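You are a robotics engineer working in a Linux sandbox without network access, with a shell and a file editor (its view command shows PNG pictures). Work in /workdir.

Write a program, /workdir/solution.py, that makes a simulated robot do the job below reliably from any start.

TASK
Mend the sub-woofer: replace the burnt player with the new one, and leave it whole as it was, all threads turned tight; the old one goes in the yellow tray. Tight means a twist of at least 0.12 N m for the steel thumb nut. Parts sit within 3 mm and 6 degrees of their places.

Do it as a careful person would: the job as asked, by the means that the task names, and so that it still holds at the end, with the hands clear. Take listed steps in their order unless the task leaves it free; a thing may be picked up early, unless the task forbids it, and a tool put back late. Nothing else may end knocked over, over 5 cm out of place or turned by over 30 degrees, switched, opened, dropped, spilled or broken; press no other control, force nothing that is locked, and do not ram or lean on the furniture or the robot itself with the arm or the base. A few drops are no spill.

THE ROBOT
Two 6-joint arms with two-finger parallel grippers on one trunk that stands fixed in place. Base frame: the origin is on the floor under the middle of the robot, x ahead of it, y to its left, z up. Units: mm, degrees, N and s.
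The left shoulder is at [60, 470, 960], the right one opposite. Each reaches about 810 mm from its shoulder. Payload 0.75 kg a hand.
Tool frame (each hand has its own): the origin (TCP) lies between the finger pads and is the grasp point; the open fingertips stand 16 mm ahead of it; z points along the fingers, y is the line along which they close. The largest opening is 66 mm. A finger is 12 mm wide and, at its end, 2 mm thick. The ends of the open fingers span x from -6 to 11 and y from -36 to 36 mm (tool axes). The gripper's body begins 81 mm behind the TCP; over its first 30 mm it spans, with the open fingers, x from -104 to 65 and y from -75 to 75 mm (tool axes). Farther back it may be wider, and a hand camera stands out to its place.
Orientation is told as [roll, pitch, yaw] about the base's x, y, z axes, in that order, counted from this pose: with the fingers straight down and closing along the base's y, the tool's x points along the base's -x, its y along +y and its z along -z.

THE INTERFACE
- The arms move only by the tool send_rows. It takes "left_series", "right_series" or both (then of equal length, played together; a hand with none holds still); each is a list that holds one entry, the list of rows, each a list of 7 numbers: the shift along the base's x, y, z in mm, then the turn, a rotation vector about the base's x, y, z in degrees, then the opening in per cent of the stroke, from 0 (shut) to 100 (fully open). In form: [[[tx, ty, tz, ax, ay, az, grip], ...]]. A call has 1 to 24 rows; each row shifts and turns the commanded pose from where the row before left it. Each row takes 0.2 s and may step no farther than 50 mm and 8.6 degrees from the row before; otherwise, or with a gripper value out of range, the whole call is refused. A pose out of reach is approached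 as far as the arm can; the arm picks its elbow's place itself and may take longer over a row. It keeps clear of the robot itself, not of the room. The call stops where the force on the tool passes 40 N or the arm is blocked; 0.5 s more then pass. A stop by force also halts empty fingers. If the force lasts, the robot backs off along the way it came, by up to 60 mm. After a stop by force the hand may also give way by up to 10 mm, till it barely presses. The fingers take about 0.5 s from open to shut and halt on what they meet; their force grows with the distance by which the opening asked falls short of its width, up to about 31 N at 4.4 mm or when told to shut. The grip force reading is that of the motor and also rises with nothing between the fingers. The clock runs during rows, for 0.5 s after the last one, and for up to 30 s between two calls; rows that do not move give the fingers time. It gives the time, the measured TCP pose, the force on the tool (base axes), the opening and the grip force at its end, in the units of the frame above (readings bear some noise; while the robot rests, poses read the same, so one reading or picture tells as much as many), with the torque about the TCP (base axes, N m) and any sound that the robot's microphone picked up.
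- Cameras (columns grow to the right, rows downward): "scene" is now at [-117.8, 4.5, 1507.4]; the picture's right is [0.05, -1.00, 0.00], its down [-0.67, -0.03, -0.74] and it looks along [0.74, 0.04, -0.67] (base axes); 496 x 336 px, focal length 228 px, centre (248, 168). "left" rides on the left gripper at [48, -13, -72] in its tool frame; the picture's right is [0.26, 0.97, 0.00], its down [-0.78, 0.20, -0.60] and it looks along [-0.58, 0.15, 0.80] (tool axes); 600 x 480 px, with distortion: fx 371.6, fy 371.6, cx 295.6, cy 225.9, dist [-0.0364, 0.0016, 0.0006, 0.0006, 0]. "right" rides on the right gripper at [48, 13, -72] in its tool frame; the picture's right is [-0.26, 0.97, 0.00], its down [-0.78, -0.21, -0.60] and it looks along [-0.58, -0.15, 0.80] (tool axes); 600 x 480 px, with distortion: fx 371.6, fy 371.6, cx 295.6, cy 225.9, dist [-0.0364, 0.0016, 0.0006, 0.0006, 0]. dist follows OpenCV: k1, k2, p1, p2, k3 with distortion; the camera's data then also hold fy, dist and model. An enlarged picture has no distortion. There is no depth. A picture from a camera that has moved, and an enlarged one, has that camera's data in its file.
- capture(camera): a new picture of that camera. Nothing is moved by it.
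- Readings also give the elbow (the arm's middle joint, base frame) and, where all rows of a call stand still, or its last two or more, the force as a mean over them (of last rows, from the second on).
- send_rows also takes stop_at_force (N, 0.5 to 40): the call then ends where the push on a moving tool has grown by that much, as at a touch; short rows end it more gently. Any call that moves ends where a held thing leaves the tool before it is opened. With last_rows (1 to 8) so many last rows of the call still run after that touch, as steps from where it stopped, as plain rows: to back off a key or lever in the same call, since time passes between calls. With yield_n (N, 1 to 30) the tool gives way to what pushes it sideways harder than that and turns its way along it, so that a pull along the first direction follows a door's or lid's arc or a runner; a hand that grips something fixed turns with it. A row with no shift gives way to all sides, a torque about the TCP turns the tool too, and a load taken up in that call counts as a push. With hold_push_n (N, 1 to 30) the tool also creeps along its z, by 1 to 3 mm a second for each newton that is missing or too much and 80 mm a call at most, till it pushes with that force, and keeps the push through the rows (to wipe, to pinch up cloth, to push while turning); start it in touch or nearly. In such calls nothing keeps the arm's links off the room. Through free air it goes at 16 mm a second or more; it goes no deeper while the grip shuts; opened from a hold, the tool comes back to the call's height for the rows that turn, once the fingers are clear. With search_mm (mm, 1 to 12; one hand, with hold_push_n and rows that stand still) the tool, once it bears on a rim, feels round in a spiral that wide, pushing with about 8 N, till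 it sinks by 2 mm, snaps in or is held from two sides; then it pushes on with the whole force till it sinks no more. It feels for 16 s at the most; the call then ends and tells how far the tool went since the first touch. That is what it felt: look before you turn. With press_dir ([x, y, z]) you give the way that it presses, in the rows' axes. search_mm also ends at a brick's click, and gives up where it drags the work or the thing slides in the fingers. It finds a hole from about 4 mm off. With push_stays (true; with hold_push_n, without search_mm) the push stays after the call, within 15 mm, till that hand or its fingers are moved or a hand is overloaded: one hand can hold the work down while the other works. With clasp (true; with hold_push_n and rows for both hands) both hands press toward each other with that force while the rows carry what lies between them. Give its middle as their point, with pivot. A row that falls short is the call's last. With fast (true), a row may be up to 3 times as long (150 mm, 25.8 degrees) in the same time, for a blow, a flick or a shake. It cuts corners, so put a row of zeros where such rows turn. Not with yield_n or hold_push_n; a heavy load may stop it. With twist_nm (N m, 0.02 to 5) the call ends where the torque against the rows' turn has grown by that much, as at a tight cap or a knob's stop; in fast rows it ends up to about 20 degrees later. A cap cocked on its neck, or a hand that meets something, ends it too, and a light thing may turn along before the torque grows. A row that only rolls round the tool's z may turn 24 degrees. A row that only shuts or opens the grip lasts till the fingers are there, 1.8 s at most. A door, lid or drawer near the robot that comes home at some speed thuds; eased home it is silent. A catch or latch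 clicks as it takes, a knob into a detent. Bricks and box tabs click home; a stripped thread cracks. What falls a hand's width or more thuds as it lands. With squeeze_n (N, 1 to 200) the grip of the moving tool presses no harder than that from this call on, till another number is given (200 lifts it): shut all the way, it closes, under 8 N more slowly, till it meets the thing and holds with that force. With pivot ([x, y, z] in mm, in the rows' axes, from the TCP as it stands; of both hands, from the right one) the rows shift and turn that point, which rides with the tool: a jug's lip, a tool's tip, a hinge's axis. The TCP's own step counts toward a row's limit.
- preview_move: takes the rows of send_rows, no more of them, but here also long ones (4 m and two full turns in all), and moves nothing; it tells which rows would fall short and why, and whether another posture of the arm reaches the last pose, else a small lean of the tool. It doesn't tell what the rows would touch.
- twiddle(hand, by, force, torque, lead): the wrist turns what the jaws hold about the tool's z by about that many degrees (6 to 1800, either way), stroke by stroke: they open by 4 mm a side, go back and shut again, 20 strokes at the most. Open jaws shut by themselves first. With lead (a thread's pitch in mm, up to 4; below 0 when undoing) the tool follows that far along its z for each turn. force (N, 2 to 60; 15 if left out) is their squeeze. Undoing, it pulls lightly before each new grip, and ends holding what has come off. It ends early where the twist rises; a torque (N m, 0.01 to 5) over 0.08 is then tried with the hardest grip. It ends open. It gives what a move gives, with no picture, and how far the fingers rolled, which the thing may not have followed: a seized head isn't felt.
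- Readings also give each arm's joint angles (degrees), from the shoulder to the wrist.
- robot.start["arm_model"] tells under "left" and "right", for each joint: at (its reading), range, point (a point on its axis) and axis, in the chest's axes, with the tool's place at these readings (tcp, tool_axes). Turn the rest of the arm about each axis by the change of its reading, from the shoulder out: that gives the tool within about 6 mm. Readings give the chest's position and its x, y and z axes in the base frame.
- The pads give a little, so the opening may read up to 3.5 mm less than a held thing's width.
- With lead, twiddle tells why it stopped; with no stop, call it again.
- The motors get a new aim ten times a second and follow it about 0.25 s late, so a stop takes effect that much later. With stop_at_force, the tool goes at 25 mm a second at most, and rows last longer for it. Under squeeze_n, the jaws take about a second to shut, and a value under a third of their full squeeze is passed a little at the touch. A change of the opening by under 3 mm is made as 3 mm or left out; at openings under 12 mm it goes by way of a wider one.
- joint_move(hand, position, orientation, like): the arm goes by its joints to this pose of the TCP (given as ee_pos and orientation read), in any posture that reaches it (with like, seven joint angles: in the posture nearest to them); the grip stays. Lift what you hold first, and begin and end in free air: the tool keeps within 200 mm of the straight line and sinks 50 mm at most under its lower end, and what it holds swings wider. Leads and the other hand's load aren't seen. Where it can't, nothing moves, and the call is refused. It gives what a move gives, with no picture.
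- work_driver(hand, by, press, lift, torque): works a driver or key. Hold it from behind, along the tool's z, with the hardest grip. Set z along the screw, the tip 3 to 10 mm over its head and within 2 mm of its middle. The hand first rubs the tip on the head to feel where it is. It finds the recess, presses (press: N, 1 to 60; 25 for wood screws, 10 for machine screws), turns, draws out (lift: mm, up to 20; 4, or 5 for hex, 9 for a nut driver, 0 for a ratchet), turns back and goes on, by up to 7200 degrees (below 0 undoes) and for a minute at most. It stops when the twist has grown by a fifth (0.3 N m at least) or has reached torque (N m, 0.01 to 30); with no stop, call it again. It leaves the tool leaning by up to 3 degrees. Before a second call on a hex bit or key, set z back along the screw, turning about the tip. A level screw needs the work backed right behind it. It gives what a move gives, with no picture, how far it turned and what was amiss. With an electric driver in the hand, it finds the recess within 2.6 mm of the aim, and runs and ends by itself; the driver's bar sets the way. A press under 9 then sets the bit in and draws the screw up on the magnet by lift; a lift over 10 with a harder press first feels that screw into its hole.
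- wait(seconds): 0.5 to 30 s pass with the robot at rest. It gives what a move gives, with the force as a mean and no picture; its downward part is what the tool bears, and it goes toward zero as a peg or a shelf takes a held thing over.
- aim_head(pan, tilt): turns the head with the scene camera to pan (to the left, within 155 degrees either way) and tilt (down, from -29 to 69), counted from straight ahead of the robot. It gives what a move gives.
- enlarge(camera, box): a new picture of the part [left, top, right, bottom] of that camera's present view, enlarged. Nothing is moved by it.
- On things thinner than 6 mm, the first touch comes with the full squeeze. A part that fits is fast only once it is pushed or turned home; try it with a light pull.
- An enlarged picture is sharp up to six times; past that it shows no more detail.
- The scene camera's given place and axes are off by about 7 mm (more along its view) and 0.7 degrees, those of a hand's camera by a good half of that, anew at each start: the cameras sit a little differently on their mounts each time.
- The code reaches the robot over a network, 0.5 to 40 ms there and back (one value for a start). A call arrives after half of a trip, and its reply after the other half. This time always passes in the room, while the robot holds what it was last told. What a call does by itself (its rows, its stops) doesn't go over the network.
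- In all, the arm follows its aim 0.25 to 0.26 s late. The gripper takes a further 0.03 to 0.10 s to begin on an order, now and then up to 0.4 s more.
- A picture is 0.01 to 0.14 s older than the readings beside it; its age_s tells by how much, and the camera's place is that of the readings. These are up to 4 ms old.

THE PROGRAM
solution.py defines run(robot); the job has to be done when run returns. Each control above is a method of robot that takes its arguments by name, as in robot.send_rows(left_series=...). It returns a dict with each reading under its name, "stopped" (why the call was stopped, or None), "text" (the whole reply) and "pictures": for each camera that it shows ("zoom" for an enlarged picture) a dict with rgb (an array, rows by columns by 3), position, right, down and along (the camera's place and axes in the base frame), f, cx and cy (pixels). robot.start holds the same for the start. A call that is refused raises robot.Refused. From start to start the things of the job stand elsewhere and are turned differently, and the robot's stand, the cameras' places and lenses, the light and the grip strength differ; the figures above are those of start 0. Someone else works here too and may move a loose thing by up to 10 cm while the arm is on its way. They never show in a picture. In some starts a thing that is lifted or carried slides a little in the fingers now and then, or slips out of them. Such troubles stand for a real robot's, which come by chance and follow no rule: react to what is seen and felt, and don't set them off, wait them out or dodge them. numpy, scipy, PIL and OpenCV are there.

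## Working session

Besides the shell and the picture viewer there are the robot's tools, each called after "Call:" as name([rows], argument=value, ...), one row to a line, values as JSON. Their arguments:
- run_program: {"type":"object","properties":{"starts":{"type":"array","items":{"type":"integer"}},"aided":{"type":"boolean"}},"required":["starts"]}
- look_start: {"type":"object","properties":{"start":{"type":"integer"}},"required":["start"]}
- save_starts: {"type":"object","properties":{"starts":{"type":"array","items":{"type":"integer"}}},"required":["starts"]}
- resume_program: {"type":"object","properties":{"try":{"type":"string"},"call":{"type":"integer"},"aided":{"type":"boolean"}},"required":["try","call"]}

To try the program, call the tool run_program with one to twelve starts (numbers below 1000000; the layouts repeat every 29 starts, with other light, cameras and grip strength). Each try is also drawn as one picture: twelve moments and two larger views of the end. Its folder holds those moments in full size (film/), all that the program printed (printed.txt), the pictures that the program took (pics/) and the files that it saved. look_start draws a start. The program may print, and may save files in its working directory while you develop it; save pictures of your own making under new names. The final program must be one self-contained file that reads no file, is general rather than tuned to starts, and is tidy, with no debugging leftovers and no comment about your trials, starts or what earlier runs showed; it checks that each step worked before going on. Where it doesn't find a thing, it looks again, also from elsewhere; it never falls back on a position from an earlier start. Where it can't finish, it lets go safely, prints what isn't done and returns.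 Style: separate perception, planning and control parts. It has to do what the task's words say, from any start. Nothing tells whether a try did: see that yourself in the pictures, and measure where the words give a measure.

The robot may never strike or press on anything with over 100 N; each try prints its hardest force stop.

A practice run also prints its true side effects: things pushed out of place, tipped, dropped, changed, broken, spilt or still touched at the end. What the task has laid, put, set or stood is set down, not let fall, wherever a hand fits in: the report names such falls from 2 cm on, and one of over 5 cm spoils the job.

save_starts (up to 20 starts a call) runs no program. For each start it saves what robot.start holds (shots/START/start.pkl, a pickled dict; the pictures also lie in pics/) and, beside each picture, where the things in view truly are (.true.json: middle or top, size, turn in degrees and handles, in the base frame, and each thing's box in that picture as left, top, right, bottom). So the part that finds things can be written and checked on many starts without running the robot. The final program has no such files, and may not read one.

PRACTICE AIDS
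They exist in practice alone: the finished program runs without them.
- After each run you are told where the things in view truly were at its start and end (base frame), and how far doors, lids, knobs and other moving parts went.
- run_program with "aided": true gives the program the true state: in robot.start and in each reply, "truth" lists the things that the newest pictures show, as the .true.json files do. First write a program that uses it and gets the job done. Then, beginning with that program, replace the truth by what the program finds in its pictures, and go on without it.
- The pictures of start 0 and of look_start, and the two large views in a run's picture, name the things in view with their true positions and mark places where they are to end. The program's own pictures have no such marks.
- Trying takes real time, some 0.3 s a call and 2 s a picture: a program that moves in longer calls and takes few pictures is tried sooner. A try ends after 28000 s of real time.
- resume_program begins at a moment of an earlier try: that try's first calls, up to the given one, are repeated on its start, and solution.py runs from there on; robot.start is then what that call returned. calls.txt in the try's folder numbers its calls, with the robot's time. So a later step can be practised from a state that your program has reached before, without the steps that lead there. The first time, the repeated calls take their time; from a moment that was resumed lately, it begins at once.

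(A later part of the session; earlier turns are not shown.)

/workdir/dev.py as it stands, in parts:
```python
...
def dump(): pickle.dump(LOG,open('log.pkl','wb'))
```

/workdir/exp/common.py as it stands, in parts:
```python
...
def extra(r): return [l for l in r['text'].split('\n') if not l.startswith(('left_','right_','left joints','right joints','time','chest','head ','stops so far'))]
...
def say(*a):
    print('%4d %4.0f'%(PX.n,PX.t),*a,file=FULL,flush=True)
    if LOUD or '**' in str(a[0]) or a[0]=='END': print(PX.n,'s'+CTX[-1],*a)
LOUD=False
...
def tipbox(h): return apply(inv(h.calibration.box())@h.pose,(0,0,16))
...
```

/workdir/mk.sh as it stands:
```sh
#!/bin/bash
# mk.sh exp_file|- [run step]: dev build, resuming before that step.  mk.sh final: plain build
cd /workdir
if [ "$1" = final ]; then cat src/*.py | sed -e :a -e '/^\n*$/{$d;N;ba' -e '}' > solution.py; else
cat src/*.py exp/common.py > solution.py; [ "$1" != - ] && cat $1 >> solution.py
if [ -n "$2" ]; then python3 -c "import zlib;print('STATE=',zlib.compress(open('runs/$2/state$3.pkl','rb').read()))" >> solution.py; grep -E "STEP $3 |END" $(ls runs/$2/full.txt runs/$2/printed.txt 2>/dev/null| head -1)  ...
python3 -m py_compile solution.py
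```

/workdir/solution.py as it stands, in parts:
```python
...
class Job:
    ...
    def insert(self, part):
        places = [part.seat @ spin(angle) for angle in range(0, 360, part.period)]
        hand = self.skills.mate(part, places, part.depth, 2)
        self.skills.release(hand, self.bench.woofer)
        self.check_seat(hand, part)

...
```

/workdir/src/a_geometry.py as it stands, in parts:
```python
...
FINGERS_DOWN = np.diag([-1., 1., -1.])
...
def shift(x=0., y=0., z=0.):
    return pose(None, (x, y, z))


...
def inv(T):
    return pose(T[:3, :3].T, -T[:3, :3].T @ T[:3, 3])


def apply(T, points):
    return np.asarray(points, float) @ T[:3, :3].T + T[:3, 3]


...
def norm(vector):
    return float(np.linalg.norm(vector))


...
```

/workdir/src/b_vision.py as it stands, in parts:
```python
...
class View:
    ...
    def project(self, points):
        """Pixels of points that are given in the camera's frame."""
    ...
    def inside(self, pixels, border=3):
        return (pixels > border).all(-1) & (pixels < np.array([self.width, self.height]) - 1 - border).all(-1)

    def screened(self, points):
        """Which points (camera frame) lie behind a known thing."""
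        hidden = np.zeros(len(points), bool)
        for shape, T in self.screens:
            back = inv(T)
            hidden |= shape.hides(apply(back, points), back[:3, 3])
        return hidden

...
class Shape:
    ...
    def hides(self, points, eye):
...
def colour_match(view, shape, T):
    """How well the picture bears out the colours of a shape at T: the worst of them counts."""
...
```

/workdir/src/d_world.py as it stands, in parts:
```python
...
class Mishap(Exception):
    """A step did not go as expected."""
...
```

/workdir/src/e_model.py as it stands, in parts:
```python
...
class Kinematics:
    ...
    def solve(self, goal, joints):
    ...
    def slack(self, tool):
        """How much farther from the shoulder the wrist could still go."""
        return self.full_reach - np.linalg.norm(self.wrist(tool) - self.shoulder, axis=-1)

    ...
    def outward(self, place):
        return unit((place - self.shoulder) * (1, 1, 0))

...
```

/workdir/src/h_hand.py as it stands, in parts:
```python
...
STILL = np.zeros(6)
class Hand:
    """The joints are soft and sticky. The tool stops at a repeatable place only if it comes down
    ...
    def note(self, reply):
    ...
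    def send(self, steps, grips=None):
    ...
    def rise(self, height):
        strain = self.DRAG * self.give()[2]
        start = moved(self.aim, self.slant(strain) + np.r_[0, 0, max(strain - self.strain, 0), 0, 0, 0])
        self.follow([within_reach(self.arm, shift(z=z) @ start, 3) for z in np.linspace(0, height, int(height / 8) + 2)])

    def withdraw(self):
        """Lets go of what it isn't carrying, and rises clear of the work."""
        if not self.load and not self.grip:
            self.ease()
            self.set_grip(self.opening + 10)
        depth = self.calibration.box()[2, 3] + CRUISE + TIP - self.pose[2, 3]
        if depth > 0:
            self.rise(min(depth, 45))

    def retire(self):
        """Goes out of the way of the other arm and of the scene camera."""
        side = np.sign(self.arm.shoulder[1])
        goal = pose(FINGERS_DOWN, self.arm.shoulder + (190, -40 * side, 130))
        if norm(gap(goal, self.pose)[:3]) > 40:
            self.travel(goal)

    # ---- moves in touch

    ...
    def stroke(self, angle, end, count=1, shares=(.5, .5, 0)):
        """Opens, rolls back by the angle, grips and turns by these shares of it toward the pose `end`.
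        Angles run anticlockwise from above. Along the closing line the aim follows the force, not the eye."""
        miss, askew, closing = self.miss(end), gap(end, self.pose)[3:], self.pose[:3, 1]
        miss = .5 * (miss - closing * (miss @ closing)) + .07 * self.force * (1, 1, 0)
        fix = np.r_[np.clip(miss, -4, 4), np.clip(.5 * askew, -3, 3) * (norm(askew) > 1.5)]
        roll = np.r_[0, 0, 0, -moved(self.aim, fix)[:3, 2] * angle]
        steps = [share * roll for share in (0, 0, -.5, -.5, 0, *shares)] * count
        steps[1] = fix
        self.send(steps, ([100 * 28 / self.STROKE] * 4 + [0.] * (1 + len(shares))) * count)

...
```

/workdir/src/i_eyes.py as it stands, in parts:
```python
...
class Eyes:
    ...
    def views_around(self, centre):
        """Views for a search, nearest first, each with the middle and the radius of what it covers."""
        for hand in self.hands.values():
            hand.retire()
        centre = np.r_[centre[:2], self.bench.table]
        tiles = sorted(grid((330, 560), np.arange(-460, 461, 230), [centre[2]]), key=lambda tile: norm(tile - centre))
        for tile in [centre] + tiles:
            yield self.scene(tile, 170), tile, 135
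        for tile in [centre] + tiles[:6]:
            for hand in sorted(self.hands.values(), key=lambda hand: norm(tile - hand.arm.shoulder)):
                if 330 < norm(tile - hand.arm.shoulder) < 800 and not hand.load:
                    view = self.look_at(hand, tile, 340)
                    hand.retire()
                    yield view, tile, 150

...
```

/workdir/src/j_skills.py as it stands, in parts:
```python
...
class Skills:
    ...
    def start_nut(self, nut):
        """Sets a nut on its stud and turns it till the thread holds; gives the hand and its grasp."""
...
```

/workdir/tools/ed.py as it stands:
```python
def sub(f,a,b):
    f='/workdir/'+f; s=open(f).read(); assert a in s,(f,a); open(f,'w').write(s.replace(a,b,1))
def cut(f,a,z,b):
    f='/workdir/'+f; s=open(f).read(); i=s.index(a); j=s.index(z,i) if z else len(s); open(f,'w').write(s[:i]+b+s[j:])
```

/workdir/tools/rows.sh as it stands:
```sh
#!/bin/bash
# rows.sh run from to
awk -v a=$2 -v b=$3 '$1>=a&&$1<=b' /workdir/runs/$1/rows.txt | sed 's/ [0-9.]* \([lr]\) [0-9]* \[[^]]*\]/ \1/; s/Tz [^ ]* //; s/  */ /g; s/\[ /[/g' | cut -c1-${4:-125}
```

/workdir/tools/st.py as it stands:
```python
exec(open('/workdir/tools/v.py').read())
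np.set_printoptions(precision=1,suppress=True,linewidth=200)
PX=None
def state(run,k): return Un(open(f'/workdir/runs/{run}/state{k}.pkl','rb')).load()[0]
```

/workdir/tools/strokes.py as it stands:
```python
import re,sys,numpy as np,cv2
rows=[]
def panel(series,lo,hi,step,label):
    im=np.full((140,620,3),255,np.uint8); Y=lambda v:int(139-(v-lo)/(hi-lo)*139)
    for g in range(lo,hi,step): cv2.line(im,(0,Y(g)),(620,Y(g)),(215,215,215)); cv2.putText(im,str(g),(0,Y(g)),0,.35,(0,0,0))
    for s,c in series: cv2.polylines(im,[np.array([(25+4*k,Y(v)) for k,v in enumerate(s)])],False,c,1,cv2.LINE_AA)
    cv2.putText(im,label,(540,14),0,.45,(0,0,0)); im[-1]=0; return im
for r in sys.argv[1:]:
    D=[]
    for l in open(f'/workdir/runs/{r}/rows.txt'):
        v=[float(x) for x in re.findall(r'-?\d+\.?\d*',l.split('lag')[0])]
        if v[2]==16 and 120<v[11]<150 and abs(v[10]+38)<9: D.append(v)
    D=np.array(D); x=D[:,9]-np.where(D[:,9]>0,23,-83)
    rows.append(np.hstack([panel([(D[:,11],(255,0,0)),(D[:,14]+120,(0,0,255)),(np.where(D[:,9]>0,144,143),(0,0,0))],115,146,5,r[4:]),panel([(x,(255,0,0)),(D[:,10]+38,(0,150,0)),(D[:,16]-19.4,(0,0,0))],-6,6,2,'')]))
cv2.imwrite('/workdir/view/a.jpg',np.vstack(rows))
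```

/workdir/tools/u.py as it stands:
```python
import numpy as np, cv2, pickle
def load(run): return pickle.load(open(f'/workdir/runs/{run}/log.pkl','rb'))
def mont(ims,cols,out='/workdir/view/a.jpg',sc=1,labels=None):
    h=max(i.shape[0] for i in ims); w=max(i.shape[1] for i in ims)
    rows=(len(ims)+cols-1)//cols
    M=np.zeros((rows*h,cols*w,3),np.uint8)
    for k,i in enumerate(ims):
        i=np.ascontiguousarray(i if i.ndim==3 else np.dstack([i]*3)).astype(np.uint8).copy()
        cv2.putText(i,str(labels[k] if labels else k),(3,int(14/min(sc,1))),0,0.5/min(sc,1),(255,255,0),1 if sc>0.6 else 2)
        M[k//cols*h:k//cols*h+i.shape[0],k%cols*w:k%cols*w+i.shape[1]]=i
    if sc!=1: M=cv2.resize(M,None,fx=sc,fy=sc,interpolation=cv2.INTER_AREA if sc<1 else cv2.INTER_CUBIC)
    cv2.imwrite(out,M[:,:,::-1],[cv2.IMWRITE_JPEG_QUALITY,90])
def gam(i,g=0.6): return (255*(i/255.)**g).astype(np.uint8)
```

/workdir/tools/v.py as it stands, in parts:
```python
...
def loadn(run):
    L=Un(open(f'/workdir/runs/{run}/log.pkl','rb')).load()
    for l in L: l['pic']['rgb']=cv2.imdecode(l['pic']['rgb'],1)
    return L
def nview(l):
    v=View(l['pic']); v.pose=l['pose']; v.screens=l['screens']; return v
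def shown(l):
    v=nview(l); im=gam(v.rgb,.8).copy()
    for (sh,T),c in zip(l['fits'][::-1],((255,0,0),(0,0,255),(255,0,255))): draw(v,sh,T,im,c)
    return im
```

View /workdir/view/a.jpg

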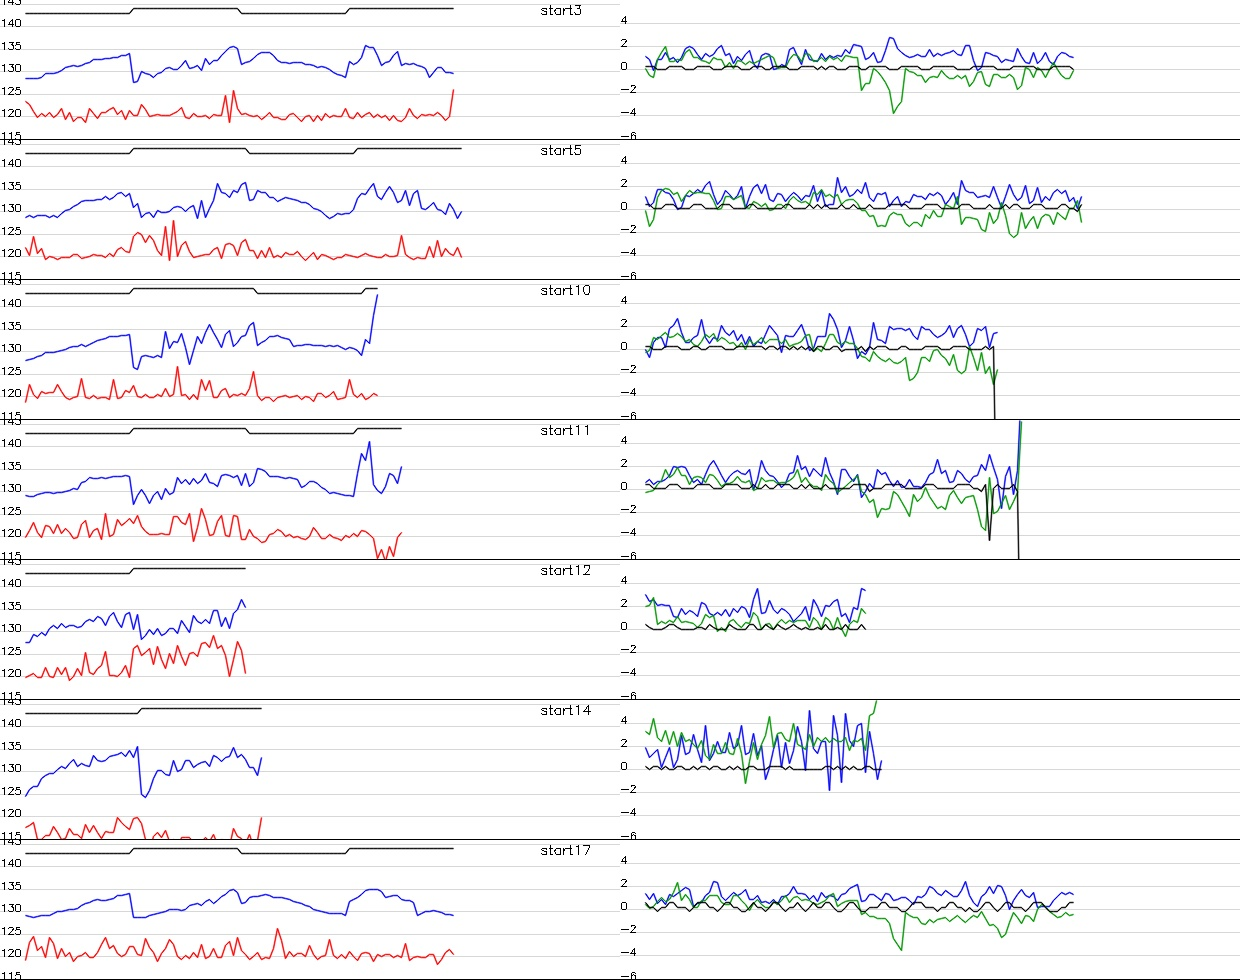

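```bash
cd /workdir && cat > exp/t.py <<'E'
STOP=0; LOUD=True
def J(h,tag):
    qc=h.arm.solve(h.aim,h.joints); qr=h.arm.solve(h.read,h.joints)
    with np.printoptions(precision=2): say(tag,'cmd',qc[[1,2,4]],'lag',(qc-qr)[:5],'tip',tipbox(h).round(1),'F',h.force,h.opening)
def after(job):
    h=job.hands['left']; J(h,'start')
    h.rise(20); J(h,'rose')
    goal=shift(z=-10)@h.aim
    e=Rotation.from_matrix(goal[:3,:3]@FINGERS_DOWN).as_euler('xyz',degrees=True)
    r=PX.joint_move(hand='left',position=goal[:3,3].tolist(),orientation=e.tolist(),like=np.insert(h.joints,2,0).tolist()); print(extra(r))
    h.note(r); h.aim=goal; J(h,'jm')
    h.send([STILL]*3); J(h,'still')
    h.note(PX.wait(seconds=30)); J(h,'wait')
    h.note(PX.wait(seconds=30)); J(h,'wait')
    for k in range(6):
        h.send([np.r_[0,0,0,h.aim[:3,2]*22*(-1)**k]]*2+[STILL]); J(h,'roll')
    def st(h,angle,end,count=1,shares=(.5,.5,0)):
        for k in range(count): _st(h,angle,end,1,shares); J(h,'stroke')
        if PX.n>N0+48: raise Mishap('enough')
    _st=Hand.stroke; Hand.stroke=st; N0=PX.n
    job.skills.start_nut(job.bench.nuts[1])
E
./mk.sh exp/t.py 038_start10 13
```

```text
 663 1260 STEP 13 screw on and tighten thumb nut 2
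```

Call:
resume_program(try="038_start10", call=663, aided=true)

```text
start 10: the program ran to its end; ended at 1421 s after 61 calls; force stops 0; side effects: sub cabinet was pushed out of place; sub nut is still touched; picture: runs/039_start10/film.png
truly, at the start (base frame, mm): new player middle [605.0, -58.0, 756.0], turned -8.0 degrees; sub-woofer face panel middle [445.0, 50.0, 870.0], turned -90.0 degrees; black control knob middle [369.0, 88.0, 890.0], turned -90.0 degrees; black control knob middle [405.0, 88.0, 890.0], turned -90.0 degrees; black control knob middle [441.0, 88.0, 890.0], turned -90.0 degrees; burnt player middle [415.0, 12.0, 866.0], turned -90.0 degrees; yellow tray top [382.0, -148.0, 744.0], turned 13.0 degrees; small sub-woofer middle [445.0, 50.0, 817.0], turned -90.0 degrees; yellow tray middle [382.0, -148.0, 751.0], turned 13.0 degrees; rear right speaker middle [525.0, 425.0, 792.0], turned -90.0 degrees
truly, at the end (base frame, mm): new player middle [377.0, 45.0, 866.0], turned -89.0 degrees; clamp frame middle [376.0, 45.0, 861.0], turned -90.0 degrees; steel thumb nut middle [323.0, 45.0, 870.0], turned -153.0 degrees; steel thumb nut middle [429.0, 46.0, 874.0], turned 7.0 degrees; sub-woofer face panel middle [371.0, 275.0, 760.0], turned -88.0 degrees; black control knob middle [570.0, 271.0, 747.0], turned -119.0 degrees; burnt player middle [382.0, -149.0, 760.0], turned 103.0 degrees; yellow tray top [382.0, -148.0, 744.0], turned 13.0 degrees; small sub-woofer middle [406.0, 84.0, 817.0], turned -89.0 degrees; yellow tray middle [382.0, -148.0, 751.0], turned 13.0 degrees; sub-woofer leaflet middle [755.0, 212.0, 873.0], turned -93.0 degrees; rear right speaker middle [525.0, 425.0, 792.0],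 turned -90.0 degrees
4 -0.57 -0.08  0.1 ] tip [-78.1 -38.6 170.6] F [ 1.4 -0.7  1.2] 35.4
677 sx   see thumb nut 2 0.76 [-0.1  0.8  0.2 -0. ]
680 sx   load m0.72 n90 [-0.1  0.1 -0.1 -0.1 -0.5 -0. ] w 19.4
687 sx   pull (5, 16, 3.5) True Fmin -4.0 w 19.4
690 sx   load m0.64 n90 [-0.2  0.1  0.3  0.  -0.   0. ] w 19.4
698 sx   settle 7 [0.5 0.2 0.5] [-0.8 -0.7  0.1] slack 23
705 sx   sink left -1.5 xy [-0.4  0.2] F [  8.9 -10.6  12.6]
707 sx stroke cmd [47.09 45.88 84.86] lag [ 0.09 -1.58  0.18  0.   -0.42] tip [ 25.1 -40.2 134.8] F [-3.3  3.5 -0.2] 19.7
708 sx stroke cmd [46.81 46.47 84.55] lag [ 0.07 -1.81 -0.22 -0.02 -0.02] tip [ 23.8 -39.5 130.2] F [-7.3 10.2 -4.4] 19.7
709 sx stroke cmd [46.53 46.64 84.67] lag [-0.05 -2.07  0.23  0.15 -0.31] tip [ 23.3 -39.5 131.9] F [ 7.3 -8.3  0. ] 19.4
710 sx stroke cmd [46.85 45.82 85.15] lag [-0.01 -1.82 -0.14  0.05 -0.36] tip [ 23.2 -39.2 133.4] F [-7.4  9.  -2.4] 19.7
711 sx stroke cmd [46.7  46.07 85.06] lag [-0.03 -1.86 -0.16  0.12  0.02] tip [ 24.  -39.7 133.1] F [-3.3  3.8 -1.8] 19.7
712 sx stroke cmd [46.58 46.25 85.01] lag [ 0.   -1.89  0.4   0.06 -0.25] tip [ 24.6 -40.3 136.1] F [-1.9  1.   0.2] 19.4
713 sx   sight m0.57 n312 [ 0.8 -2.3 -0.2  0.1]
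714 sx stroke cmd [46.63 46.39 84.81] lag [-0.01 -1.93  0.46  0.05 -0.25] tip [ 24.1 -38.3 134.8] F [ 0.1 -0.4  0.5] 19.4
715 sx stroke cmd [46.7  46.37 84.76] lag [ 0.01 -1.86  0.43 -0.1  -0.56] tip [ 23.2 -37.8 134.8] F [-2.7  3.1  0.2] 19.7
716 sx stroke cmd [46.81 46.28 84.73] lag [-0.04 -1.72  0.3   0.06 -0.31] tip [ 24.1 -38.2 134.8] F [ 2.4 -5.9  0.9] 19.4
717 sx stroke cmd [47.02 46.02 84.78] lag [-0.03 -1.52  0.42 -0.03 -0.57] tip [ 24.2 -38.6 136.7] F [-7.4  7.8  0.9] 19.4
718 sx stroke cmd [46.84 46.69 84.3 ] lag [-0.05 -1.4  -0.03  0.07  0.28] tip [ 24.8 -39.1 133.7] F [ 6.3 -9.4  2.7] 19.7
719 sx stroke cmd [47.02 46.41 84.41] lag [-0.02 -1.27  0.36  0.   -0.31] tip [ 24.8 -39.3 136.7] F [-3.9  3.7 -0.1] 19.7
721 sx stroke cmd [46.96 46.87 84.  ] lag [-0.1  -1.36 -0.18  0.09  0.26] tip [ 23.6 -38.1 131.2] F [-3.1  2.6 -0.8] 19.7
722 sx stroke cmd [46.97 46.67 84.18] lag [-0.1  -1.37 -0.02 -0.03 -0.29] tip [ 22.5 -37.4 132.9] F [-8.5 10.1 -0.5] 19.4
723 sx stroke cmd [46.98 46.67 84.18] lag [-0.04 -1.43  0.19 -0.11 -0.38] tip [ 23.4 -37.2 133.4] F [-5.3  5.8 -0.8] 19.4
724 sx stroke cmd [47.   46.68 84.14] lag [-0.11 -1.71  0.92  0.1  -0.49] tip [ 25.2 -38.6 134.1] F [ 5.4 -7.5  4.2] 19.7
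724 sx   ** MISHAP enough ['start_nut', 'spin_nut', 'st']
<run_path>.Mishap: enough
```

```bash
cd /workdir && head -13 runs/039_start10/printed.txt | cut -c1-200
```

```text
663 sx END
663 sx start cmd [30.03 72.14 74.36] lag [-0.35 -1.85 -0.01  0.13 -0.51] tip [-80.3 -38.9 154.6] F [ 0.3  0.4 -5. ] 35.4
664 sx rose cmd [29.23 69.6  77.67] lag [-0.35 -2.03  0.2   0.14 -0.7 ] tip [-80.  -39.6 174. ] F [ 1.2  0.3 -4. ] 35.4
[]
665 sx jm cmd [29.6  70.92 75.98] lag [-0.24 -1.6  -0.25  0.14  0.1 ] tip [-78.7 -39.9 165.6] F [  6.1 -10.4   0.8] 35.4
666 sx still cmd [29.6  70.92 75.98] lag [-0.22 -1.57 -0.34  0.14  0.16] tip [-78.6 -39.7 165.4] F [  6.2  -10.49   0.47] 35.4
667 sx wait cmd [29.6  70.92 75.98] lag [-0.16 -1.11 -0.6   0.19  0.18] tip [-78.4 -38.7 168.1] F [ 3.01 -5.31 -0.35] 35.4
668 sx wait cmd [29.6  70.92 75.98] lag [-0.09 -0.78 -0.79  0.16  0.33] tip [-78.  -38.4 169.9] F [ 0.96 -1.66 -0.41] 35.4
669 sx roll cmd [29.6  70.92 75.99] lag [-0.07 -0.86 -0.65 -0.02  0.05] tip [-78.6 -38.3 170. ] F [-0.9  2.1 -1.6] 35.4
670 sx roll cmd [29.6  70.92 75.98] lag [-0.09 -0.86 -0.58  0.11 -0.15] tip [-78.6 -37.7 170.3] F [-2.   3.8 -0.5] 35.4
671 sx roll cmd [29.6  70.92 75.99] lag [-0.05 -0.84 -0.57 -0.05  0.17] tip [-78.1 -38.9 170.6] F [-1.   2.2 -0.5] 35.4
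672 sx roll cmd [29.6  70.92 75.98] lag [-0.07 -0.84 -0.56 -0.02  0.17] tip [-78.2 -39.  170.6] F [ 0.1 -1.   0.4] 35.4
673 sx roll cmd [29.6  70.92 75.99] lag [-0.06 -0.84 -0.57  0.08  0.06] tip [-78.  -38.4 170.6] F [-3.1  3.3 -1.7] 35.4
```

```bash
cd /workdir && python3 - <<'E'
exec(open('tools/ed.py').read())
sub('src/h_hand.py','''            self.rise(min(depth, 45))
''','''            self.rise(min(depth, 45))
        self.restate_aim()

    def restate_aim(self):
        """Rows only tell changes, and a stop leaves the commanded pose in doubt; this makes it known."""
        angles = Rotation.from_matrix(self.aim[:3, :3] @ FINGERS_DOWN).as_euler("xyz", degrees=True)
        with suppress(self.robot.Refused):
            self.note(self.robot.joint_move(hand=self.side, position=self.aim[:3, 3].tolist(), orientation=angles.tolist(),
                                            like=np.insert(self.joints, 2, 0).tolist()))
''')
sub('src/h_hand.py','''        miss = .5 * (miss - closing * (miss @ closing)) + .07 * self.force * (1, 1, 0)
''','''        outward, push = self.arm.outward(self.read[:3, 3]), self.force * (1, 1, 0) * min(1, 8 / norm(self.force + 1e-6))
        push -= outward * (push @ outward) * (1 - np.sqrt(np.clip(self.arm.slack(self.read) / 150, 0, 1)))
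        miss = .5 * (miss - closing * (miss @ closing)) + .07 * push
''')
sub('src/i_eyes.py','''        for hand in self.hands.values():
            hand.retire()
        for pan in''','''        for hand in self.hands.values():
            hand.restate_aim()
            hand.retire()
        for pan in''')
E
grep -h "see" runs/038_start3/full.txt | tail -9 | cut -c1-80;  awk '$1>=505&&$1<=555' runs/038_start12/full.txt | cut -c1-100; awk '$1>=560&&$1<=618' runs/038_start14/full.txt | grep -v '!' | cut -c1-100; cat > /tmp/a.py <<'E'
exec(open('/workdir/tools/v.py').read())
S=[]
for r,ns in (('038_start3',(926,933)),('038_start5',(1016,)),('038_start12',(511,)),('038_start14',(579,585))):
    L=loadn(r); S+=[[l for l in L if l['n']<=n][-1] for n in ns]
pickle.dump([{k:v for k,v in l.items()} for l in S],open('/tmp/S.pkl','wb'))
mont([shown(l) for l in S],3,sc=.75,labels=['%d %s'%(l['n'],l['tag']) for l in S])
E
python3 /tmp/a.py
```

```text
 926 1605   see knob 1 0.39 False
 930 1609   see knob 1 0.40 False
 930 1609   see knob 1 0.27 False
 933 1613   see knob 1 0.79 [ 2.7 -0.2  2.   0. ]
 935 1616   see knob 1 0.41 False
 937 1619   see knob 1 0.43 [-9.  -2.6 -3.8  0. ]
 939 1621   see knob 1 0.42 False
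 941 1624   see knob 1 0.48 [2.8 0.5 4.9 0. ]
 943 1627   see knob 1 0.40 False
 506  917   pull (5, 16, 3.5) True Fmin -4.2 w 20.9
 507  919   leg right stance [0. 0. 0.] lean 0 [ 378.  -155.9] 38 True
 510  925   load m0.48 n243 [ 0.3 -0.2  0.6  0.8 -0.3 -0.1] w 20.9
 511  925   see yellow tray 0.36 False
 511  925   ** MISHAP the yellow tray is not where it was expected ['set_down', 'offer', 'confirm']
 514  932   see yellow tray 0.57 [98.2 85.   3.6  6.6]
 514  932   leg right stance [0. 0. 0.] lean 0 [ 375. -165.] 40 False
 516  937   load m0.48 n243 [ 0.3 -0.3  0.6  0.9 -0.2 -0.1] w 20.9
 519  942   sink left 3.6 xy [-0.5 -1.3] F [-3.8 -3.8  8.7]
 523  947   see burnt player 0.64 [-1.3 -1.4  1.6  0.2]
 523  947   leg right stance [0. 0. 0.] lean 20 [476.2 -71. ] 44 True
 525  951   see burnt player 0.57 [ 1.2  0.3 -1.   0.2]
 525  951   leg right stance [0. 0. 0.] lean 20 [476.2 -71. ] 44 True
 527  956   see burnt player 0.58 [-1.6 -0.4  0.2 -0.4]
 531  964   settle 4 [0.6 0.3 1.1] [ 0.1 -0.6  0.2] slack 237
 533  965   load m0.49 n248 [-0.3  0.4  0.6  0.7 -0.5 -0.3] w 20.9
 538  970   pull (5, 16, 3.5) True Fmin -5.0 w 20.9
 539  971   leg right stance [0. 0. 0.] lean 20 [476.2 -71. ] 44 True
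 542  978   load m0.52 n250 [-0.6 -0.   0.8  0.   0.5  0.1] w 20.9
 543  978   see yellow tray 0.00 False
 543  978   ** MISHAP the yellow tray is not where it was expected ['set_down', 'offer', 'confirm']
 546  984   see yellow tray 0.00 False
 549  990   see yellow tray 0.74 [-98.1 -85.2  -4.   -6.5]
 549  990   leg right stance [0. 0. 0.] lean 20 [ 378.1 -156.2] 38 True
 552  997   load m0.52 n253 [-1.1 -0.   1.1 -0.1  0.1  0.1] w 20.9
 553  997   see yellow tray 0.43 [ 0.9 -1.1 -3.9  0.1]
 554  999   ** MISHAP something is in the way of the right hand ['set_down', 'offer', 'settle']
 555 1001   leg right stance [0. 0. 0.] lean 20 [ 379.1 -157.3] 38 True
 560  950   see clamp frame 0.73 [ 0.2 -0.  -0.9 -0.1]
 560  950 STEP 9 put the burnt player in the tray
 560  950   leg left stance [0. 0. 0.] lean 0 [383.7 -22.3] -95 True
 567  961   load m0.56 n265 [ 0.4 -0.3  0.  -0.8  0.6 -0. ] w 20.7
 575  969   pull (5, 16, 3.5) True Fmin -6.4 w 20.7
 576  970   leg left stance [0. 0. 0.] lean 0 [383.7 -22.3] -95 True
 579  978   load m0.53 n268 [-0.6  0.2  1.9 -0.5  2.6 -0.4] w 20.7
 580  978   see yellow tray 0.50 [-2.1 13.5 -2.3  1. ]
 581  980   ** MISHAP something is in the way of the left hand ['set_down', 'offer', 'settle']
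 582  982   leg left stance [0. 0. 0.] lean 0 [381.6  -8.8] -94 True
 584  984   load m0.56 n267 [-0.3  0.2  2.7 -0.3  2.7 -0.2] w 20.7
 585  984   see yellow tray 0.40 False
 585  984   ** MISHAP the yellow tray is not where it was expected ['set_down', 'offer', 'confirm']
 588  992   see yellow tray 0.49 [ -8.6 -51.5  13.8  -0.5]
 588  992   leg left stance [0. 0. 0.] lean 0 [400. 560.] 20 False
 591 1000   load m0.59 n267 [-0.3  0.2  2.9 -0.1  2.8 -0.2] w 20.7
 595 1005   sink left -1.0 xy [-0.7 -0.2] F [-0.4  0.4 11.3]
 599 1009   see burnt player 0.59 [-0.4 -0.9  1.5 -0. ]
 599 1009   leg left stance [0. 0. 0.] lean 10 [373.  -60.3] -94 True
 601 1014   see burnt player 0.58 [-0.2 -0.6  1.3 -0.1]
 601 1014   leg left stance [0. 0. 0.] lean 10 [373.  -60.3] -94 True
 603 1018   see burnt player 0.59 [-0.8  0.7 -1.   0.2]
 606 1021   load m0.53 n268 [-0.8 -0.3  0.6 -0.4  0.4 -0. ] w 20.7
 611 1025   pull (5, 16, 3.5) True Fmin -7.0 w 20.7
 612 1027   leg left stance [0. 0. 0.] lean 10 [373.  -60.3] -94 True
 615 1037   load m0.52 n269 [-0.1  0.2  0.2 -0.4  0.4 -0.1] w 20.7
 616 1037   see yellow tray 0.58 [ 1.2  3.4 -4.5 -0.1]
 617 1040   ** MISHAP something is in the way of the left hand ['set_down', 'offer', 'settle']
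 618 1042   leg left stance [0. 0. 0.] lean 10 [374.2 -56.9] -95 True
```

View /workdir/view/a.jpg

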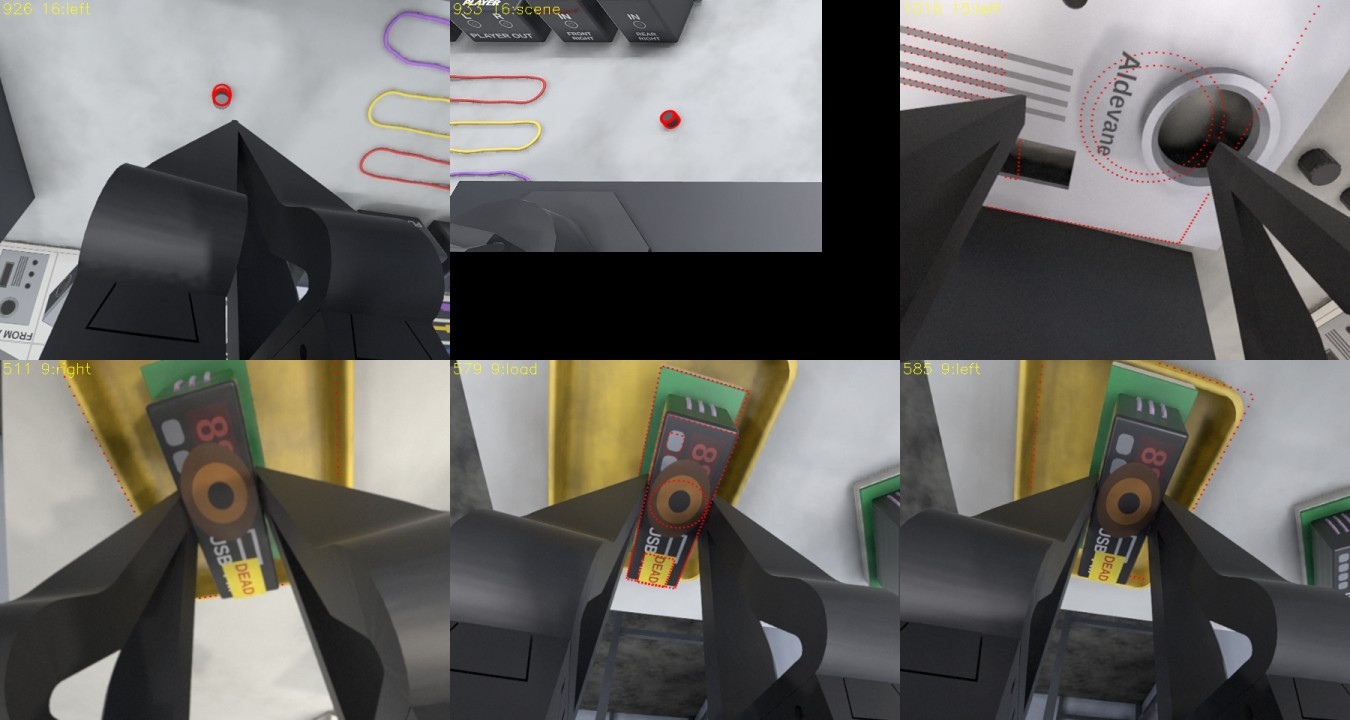

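```bash
cd /workdir && cat > /tmp/a.py <<'E'
exec(open('/workdir/tools/st.py').read())
for s in (3,5,10,11,12,14,17):
    L=loadn('038_start%d'%s); R={}
    for l in L:
        for sh,T in l['fits']:
            if len(sh.spots) and 'load' not in l['tag']:
                v=nview(l); p=apply(T,sh.spots); u=v.project(p); ok=v.inside(u)&~v.screened(p)&~sh.hides(sh.spots,inv(T)[:3,3])
                c=colour_match(v,sh,T)
                if c<.9 and ok.any():
                    px=v.rgb[u[ok,1].astype(int),u[ok,0].astype(int)]; t=sh.tints[ok]
                    print(s,l['n'],l['tag'],len(sh.points),'%.2f'%c,'white',v.white,{int(k):np.median(px[t==k],0) for k in set(t)})
E
python3 /tmp/a.py | cut -c1-130; awk '$1>=1010&&$1<=1024' runs/038_start5/full.txt | cut -c1-100
```

```text
3 428 9:left 136 0.86 white 155.0 {2: array([125., 107.,  59.])}
3 930 16:left 133 0.51 white 192.0 {0: array([119., 121., 126.])}
3 939 16:left 133 0.54 white 181.0 {0: array([110.5, 112. , 118. ])}
3 941 16:left 133 0.65 white 163.0 {0: array([ 97.5,  99.5, 104.5])}
5 1132 17:left 133 0.90 white 168.0 {0: array([98.5, 93.5, 93.5])}
10 5 0:scene 376 0.68 white 186.0 {0: array([84. , 77. , 78.5]), 3: array([73. , 92. , 76.5])}
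10 48 0:scene 376 0.41 white 206.0 {0: array([65.5, 56. , 57.5]), 3: array([109., 113., 110.])}
10 50 0:scene 376 0.89 white 212.0 {0: array([50.5, 49.5, 51. ]), 3: array([38.5, 88. , 52.5])}
10 706 13:left 149 0.88 white 189.0 {1: array([173., 177., 170.])}
11 670 13:left 149 0.89 white 187.0 {1: array([142. , 141. , 133.5])}
12 511 9:right 136 0.86 white 197.0 {2: array([141., 113.,  62.])}
17 5 0:scene 376 0.77 white 178.0 {0: array([72.5, 67.5, 66.5]), 3: array([77. , 89.5, 80. ])}
17 440 10:left 376 0.76 white 121.0 {0: array([47.5, 46.5, 49. ]), 3: array([59.5, 71. , 64. ])}
1011 1746 STEP 15 press the face panel home
1013 1750   see face panel 0.50 [-38.7  -1.    0.6   0.1]
1016 1756   see face panel 0.38 False
1016 1756   ** MISHAP the face panel is not where it was expected ['bring', 'grasp', 'confirm']
1019 1764   see face panel 0.85 [36.7  0.5 -0.3  0. ]
1021 1767   see face panel 0.86 [-0.7  0.   0.3  0. ]
1024 1773   see face panel 0.62 [ 0.6 -1.3  1.5 -0. ]
```

```bash
cd /workdir && awk '$1>=436&&$1<=450' runs/038_start17/full.txt | cut -c1-100; tools/rows.sh 038_start17 439 447; awk '$1>=455&&$1<=515' runs/038_start10/full.txt | cut -c1-100; tools/rows.sh 038_start10 469 473;  tools/rows.sh 038_start10 501 504; cat > /tmp/a.py <<'E'
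exec(open('/workdir/tools/v.py').read())
S=[]
for r,ns in (('038_start10',(48,50,466,502)),('038_start17',(438,440))):
    L=loadn(r); S+=[[l for l in L if l['n']<=n][-1] for n in ns]
mont([shown(l) for l in S],3,sc=.75,labels=['%d %s'%(l['n'],l['tag']) for l in S])
E
python3 /tmp/a.py
```

```text
 438  794   see new player 0.65 [ 1.7  3.2 -0.4  0.5]
 438  794   leg left stance [0. 0. 0.] lean 10 [366.4 116.9] 0 True
 440  800   see new player 0.50 [-0.1 -1.5  0.1 -0.2]
 441  802   ** MISHAP something is in the way of the left hand ['bring', 'grasp', 'settle']
 442  804   leg left stance [0. 0. 0.] lean 40 [366.4 116.9] 0 True
 445  810   see new player 0.64 [-0.2 -1.3 -0.2 -0.2]
 445  810   leg left stance [0. 0. 0.] lean 40 [366.4 116.9] 0 True
 448  817   see new player 0.68 [ 1.6 -1.   0.4  0.2]
439 l tip [-95.5 -126.8 49.6] F [0.7 -1.3 3.2] w 36.8 lag [0.7 -0.4 -1.4 0.2 0.1 0.1]
441 l tip [-94.7 -130.2 26.6] F [-8. 15.9 22.2] w 36.8 lag [-0.6 -3.4 -9.6 -0.3 0.3 -1. ]
442 l tip [-93.1 -136.1 57.6] F [-0.1 -1.3 -5.7] w 36.8 lag [3. -2.6 29.2 -1.4 -1.1 0.9]
444 l tip [-135.3 -85.1 189.5] F [2.1 -3.1 2.9] w 36.8 lag [-0.5 3.1 11.2 0.1 -0.4 1. ]
447 l tip [-93.8 -125.5 49.5] F [-1.6 4.7 3. ] w 36.8 lag [1. -3.7 1.3 -0.3 -0.1 -0.2]
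 455  841   sink left 0.4 xy [-1.1  0.2] F [-0.3  0.8  9.7]
 459  845   see clamp frame 0.71 [ 0.2  0.  -1.3 -0.1]
 459  845 STEP 9 put the burnt player in the tray
 459  845   leg right stance [0. 0. 0.] lean 20 [ 381.7 -146.3] -168 True
 471  876   settle 7 [ 1.5  2.2 10.8] [ 0.6 -0.2  0.2] slack 18
 473  879   ** MISHAP the burnt player is not where it was expected ['lay', 'bring', 'grasp']
 477  888   leg right stance [0. 0. 0.] lean 20 [ 381.7 -146.3] -168 True
 487  910   settle 7 [-1.4 -1.9 -8.6] [-0.1  0.  -0.2] slack 13
 489  911   load m0.47 n257 [ 2.7  0.6 -0.5 -2.1  1.2 -0.6] w 21.1
 494  916   pull (5, 16, 3.5) True Fmin -4.2 w 21.1
 495  917   leg right stance [0. 0. 0.] lean 20 [ 381.7 -146.3] -168 True
 498  927   load m0.63 n257 [-2.2  0.  -1.9  0.1 -1.  -0.1] w 21.1
 499  927   see yellow tray 0.65 [-0.5 -0.4 -0.2  0.8]
 503  936   settle 4 [-0.6 -1.  -1.3] [0.  0.4 0.1] slack 82
 504  937   sink left 6.2 xy [-1.  -1.4] F [-2.9 -1.8 16.2]
 504  937   ** MISHAP the place for the burnt player is not free ['discard', 'lay', 'set_down']
 505  939   leg right stance [0. 0. 0.] lean 20 [ 381.3 -146.7] -167 True
 507  942   load m0.61 n249 [-2.2 -0.2 -0.7  0.5  0.5  0.3] w 20.8
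 508  942   see yellow tray 0.67 [ 0.6  0.4 -0.4 -0. ]
 511  947   sink left 5.2 xy [0.6 0.2] F [-5.7 -4.5 10.2]
 515  951   see burnt player 0.64 [-0.8 -0.6  0.4 -0.2]
 515  951 STEP 10 put in the new player
 515  951   leg right stance [0. 0. 0.] lean 50 [376.2  53.9] 1 True
469 r tip [-30.8 -39.6 123.5] F [5.7 14.3 0.9] w 36.7 lag [0.7 1.5 4.2 0.3 -0.2 -0.1]
470 r tip [-27.9 -35.1 139.9] F [1. 3.1 3.1] w 36.7 lag [-2. -2.5 -12.7 -1. 0.6 -0. ]
471 r tip [-31.6 -40.2 116.4] F [6. 15.8 3.4] w 36.5 lag [1.2 1.7 10.7 0.8 -0.5 0.1]
472 r tip [-32.2 -38.6 116.3] F [6.7 16.5 3.2] w 29.2 lag [0.6 -1.5 0.1 -0.2 0.2 -0.2]
473 r tip [-32.2 -39.5 115.4] F [6.3 15.6 2. ] w 37.3 lag [0.6 -0.6 1. -0.2 0.1 -0.1]
501 r tip [-30.9 -240.7 28.8] F [-7.5 -6.4 10.9] w 21.1 lag [0.9 1.5 -1.2 0.1 -0.3 -0.1]
502 r tip [-31.9 -240.4 28.8] F [-8. -7.6 8.8] w 20.8 lag [2.1 1.1 1.5 0.2 -0.3 -0.2]
503 r tip [-29. -238.4 28.9] F [-8.7 -7.6 7.1] w 20.8 lag [-0.5 -1. 0.8 -0.1 -0. -0.2]
504 r tip [-28.6 -238. 28.8] F [-2.9 -1.8 16.2] w 20.8 lag [-0.7 -0.9 -3.9 -0.1 0.1 -0.1]
```

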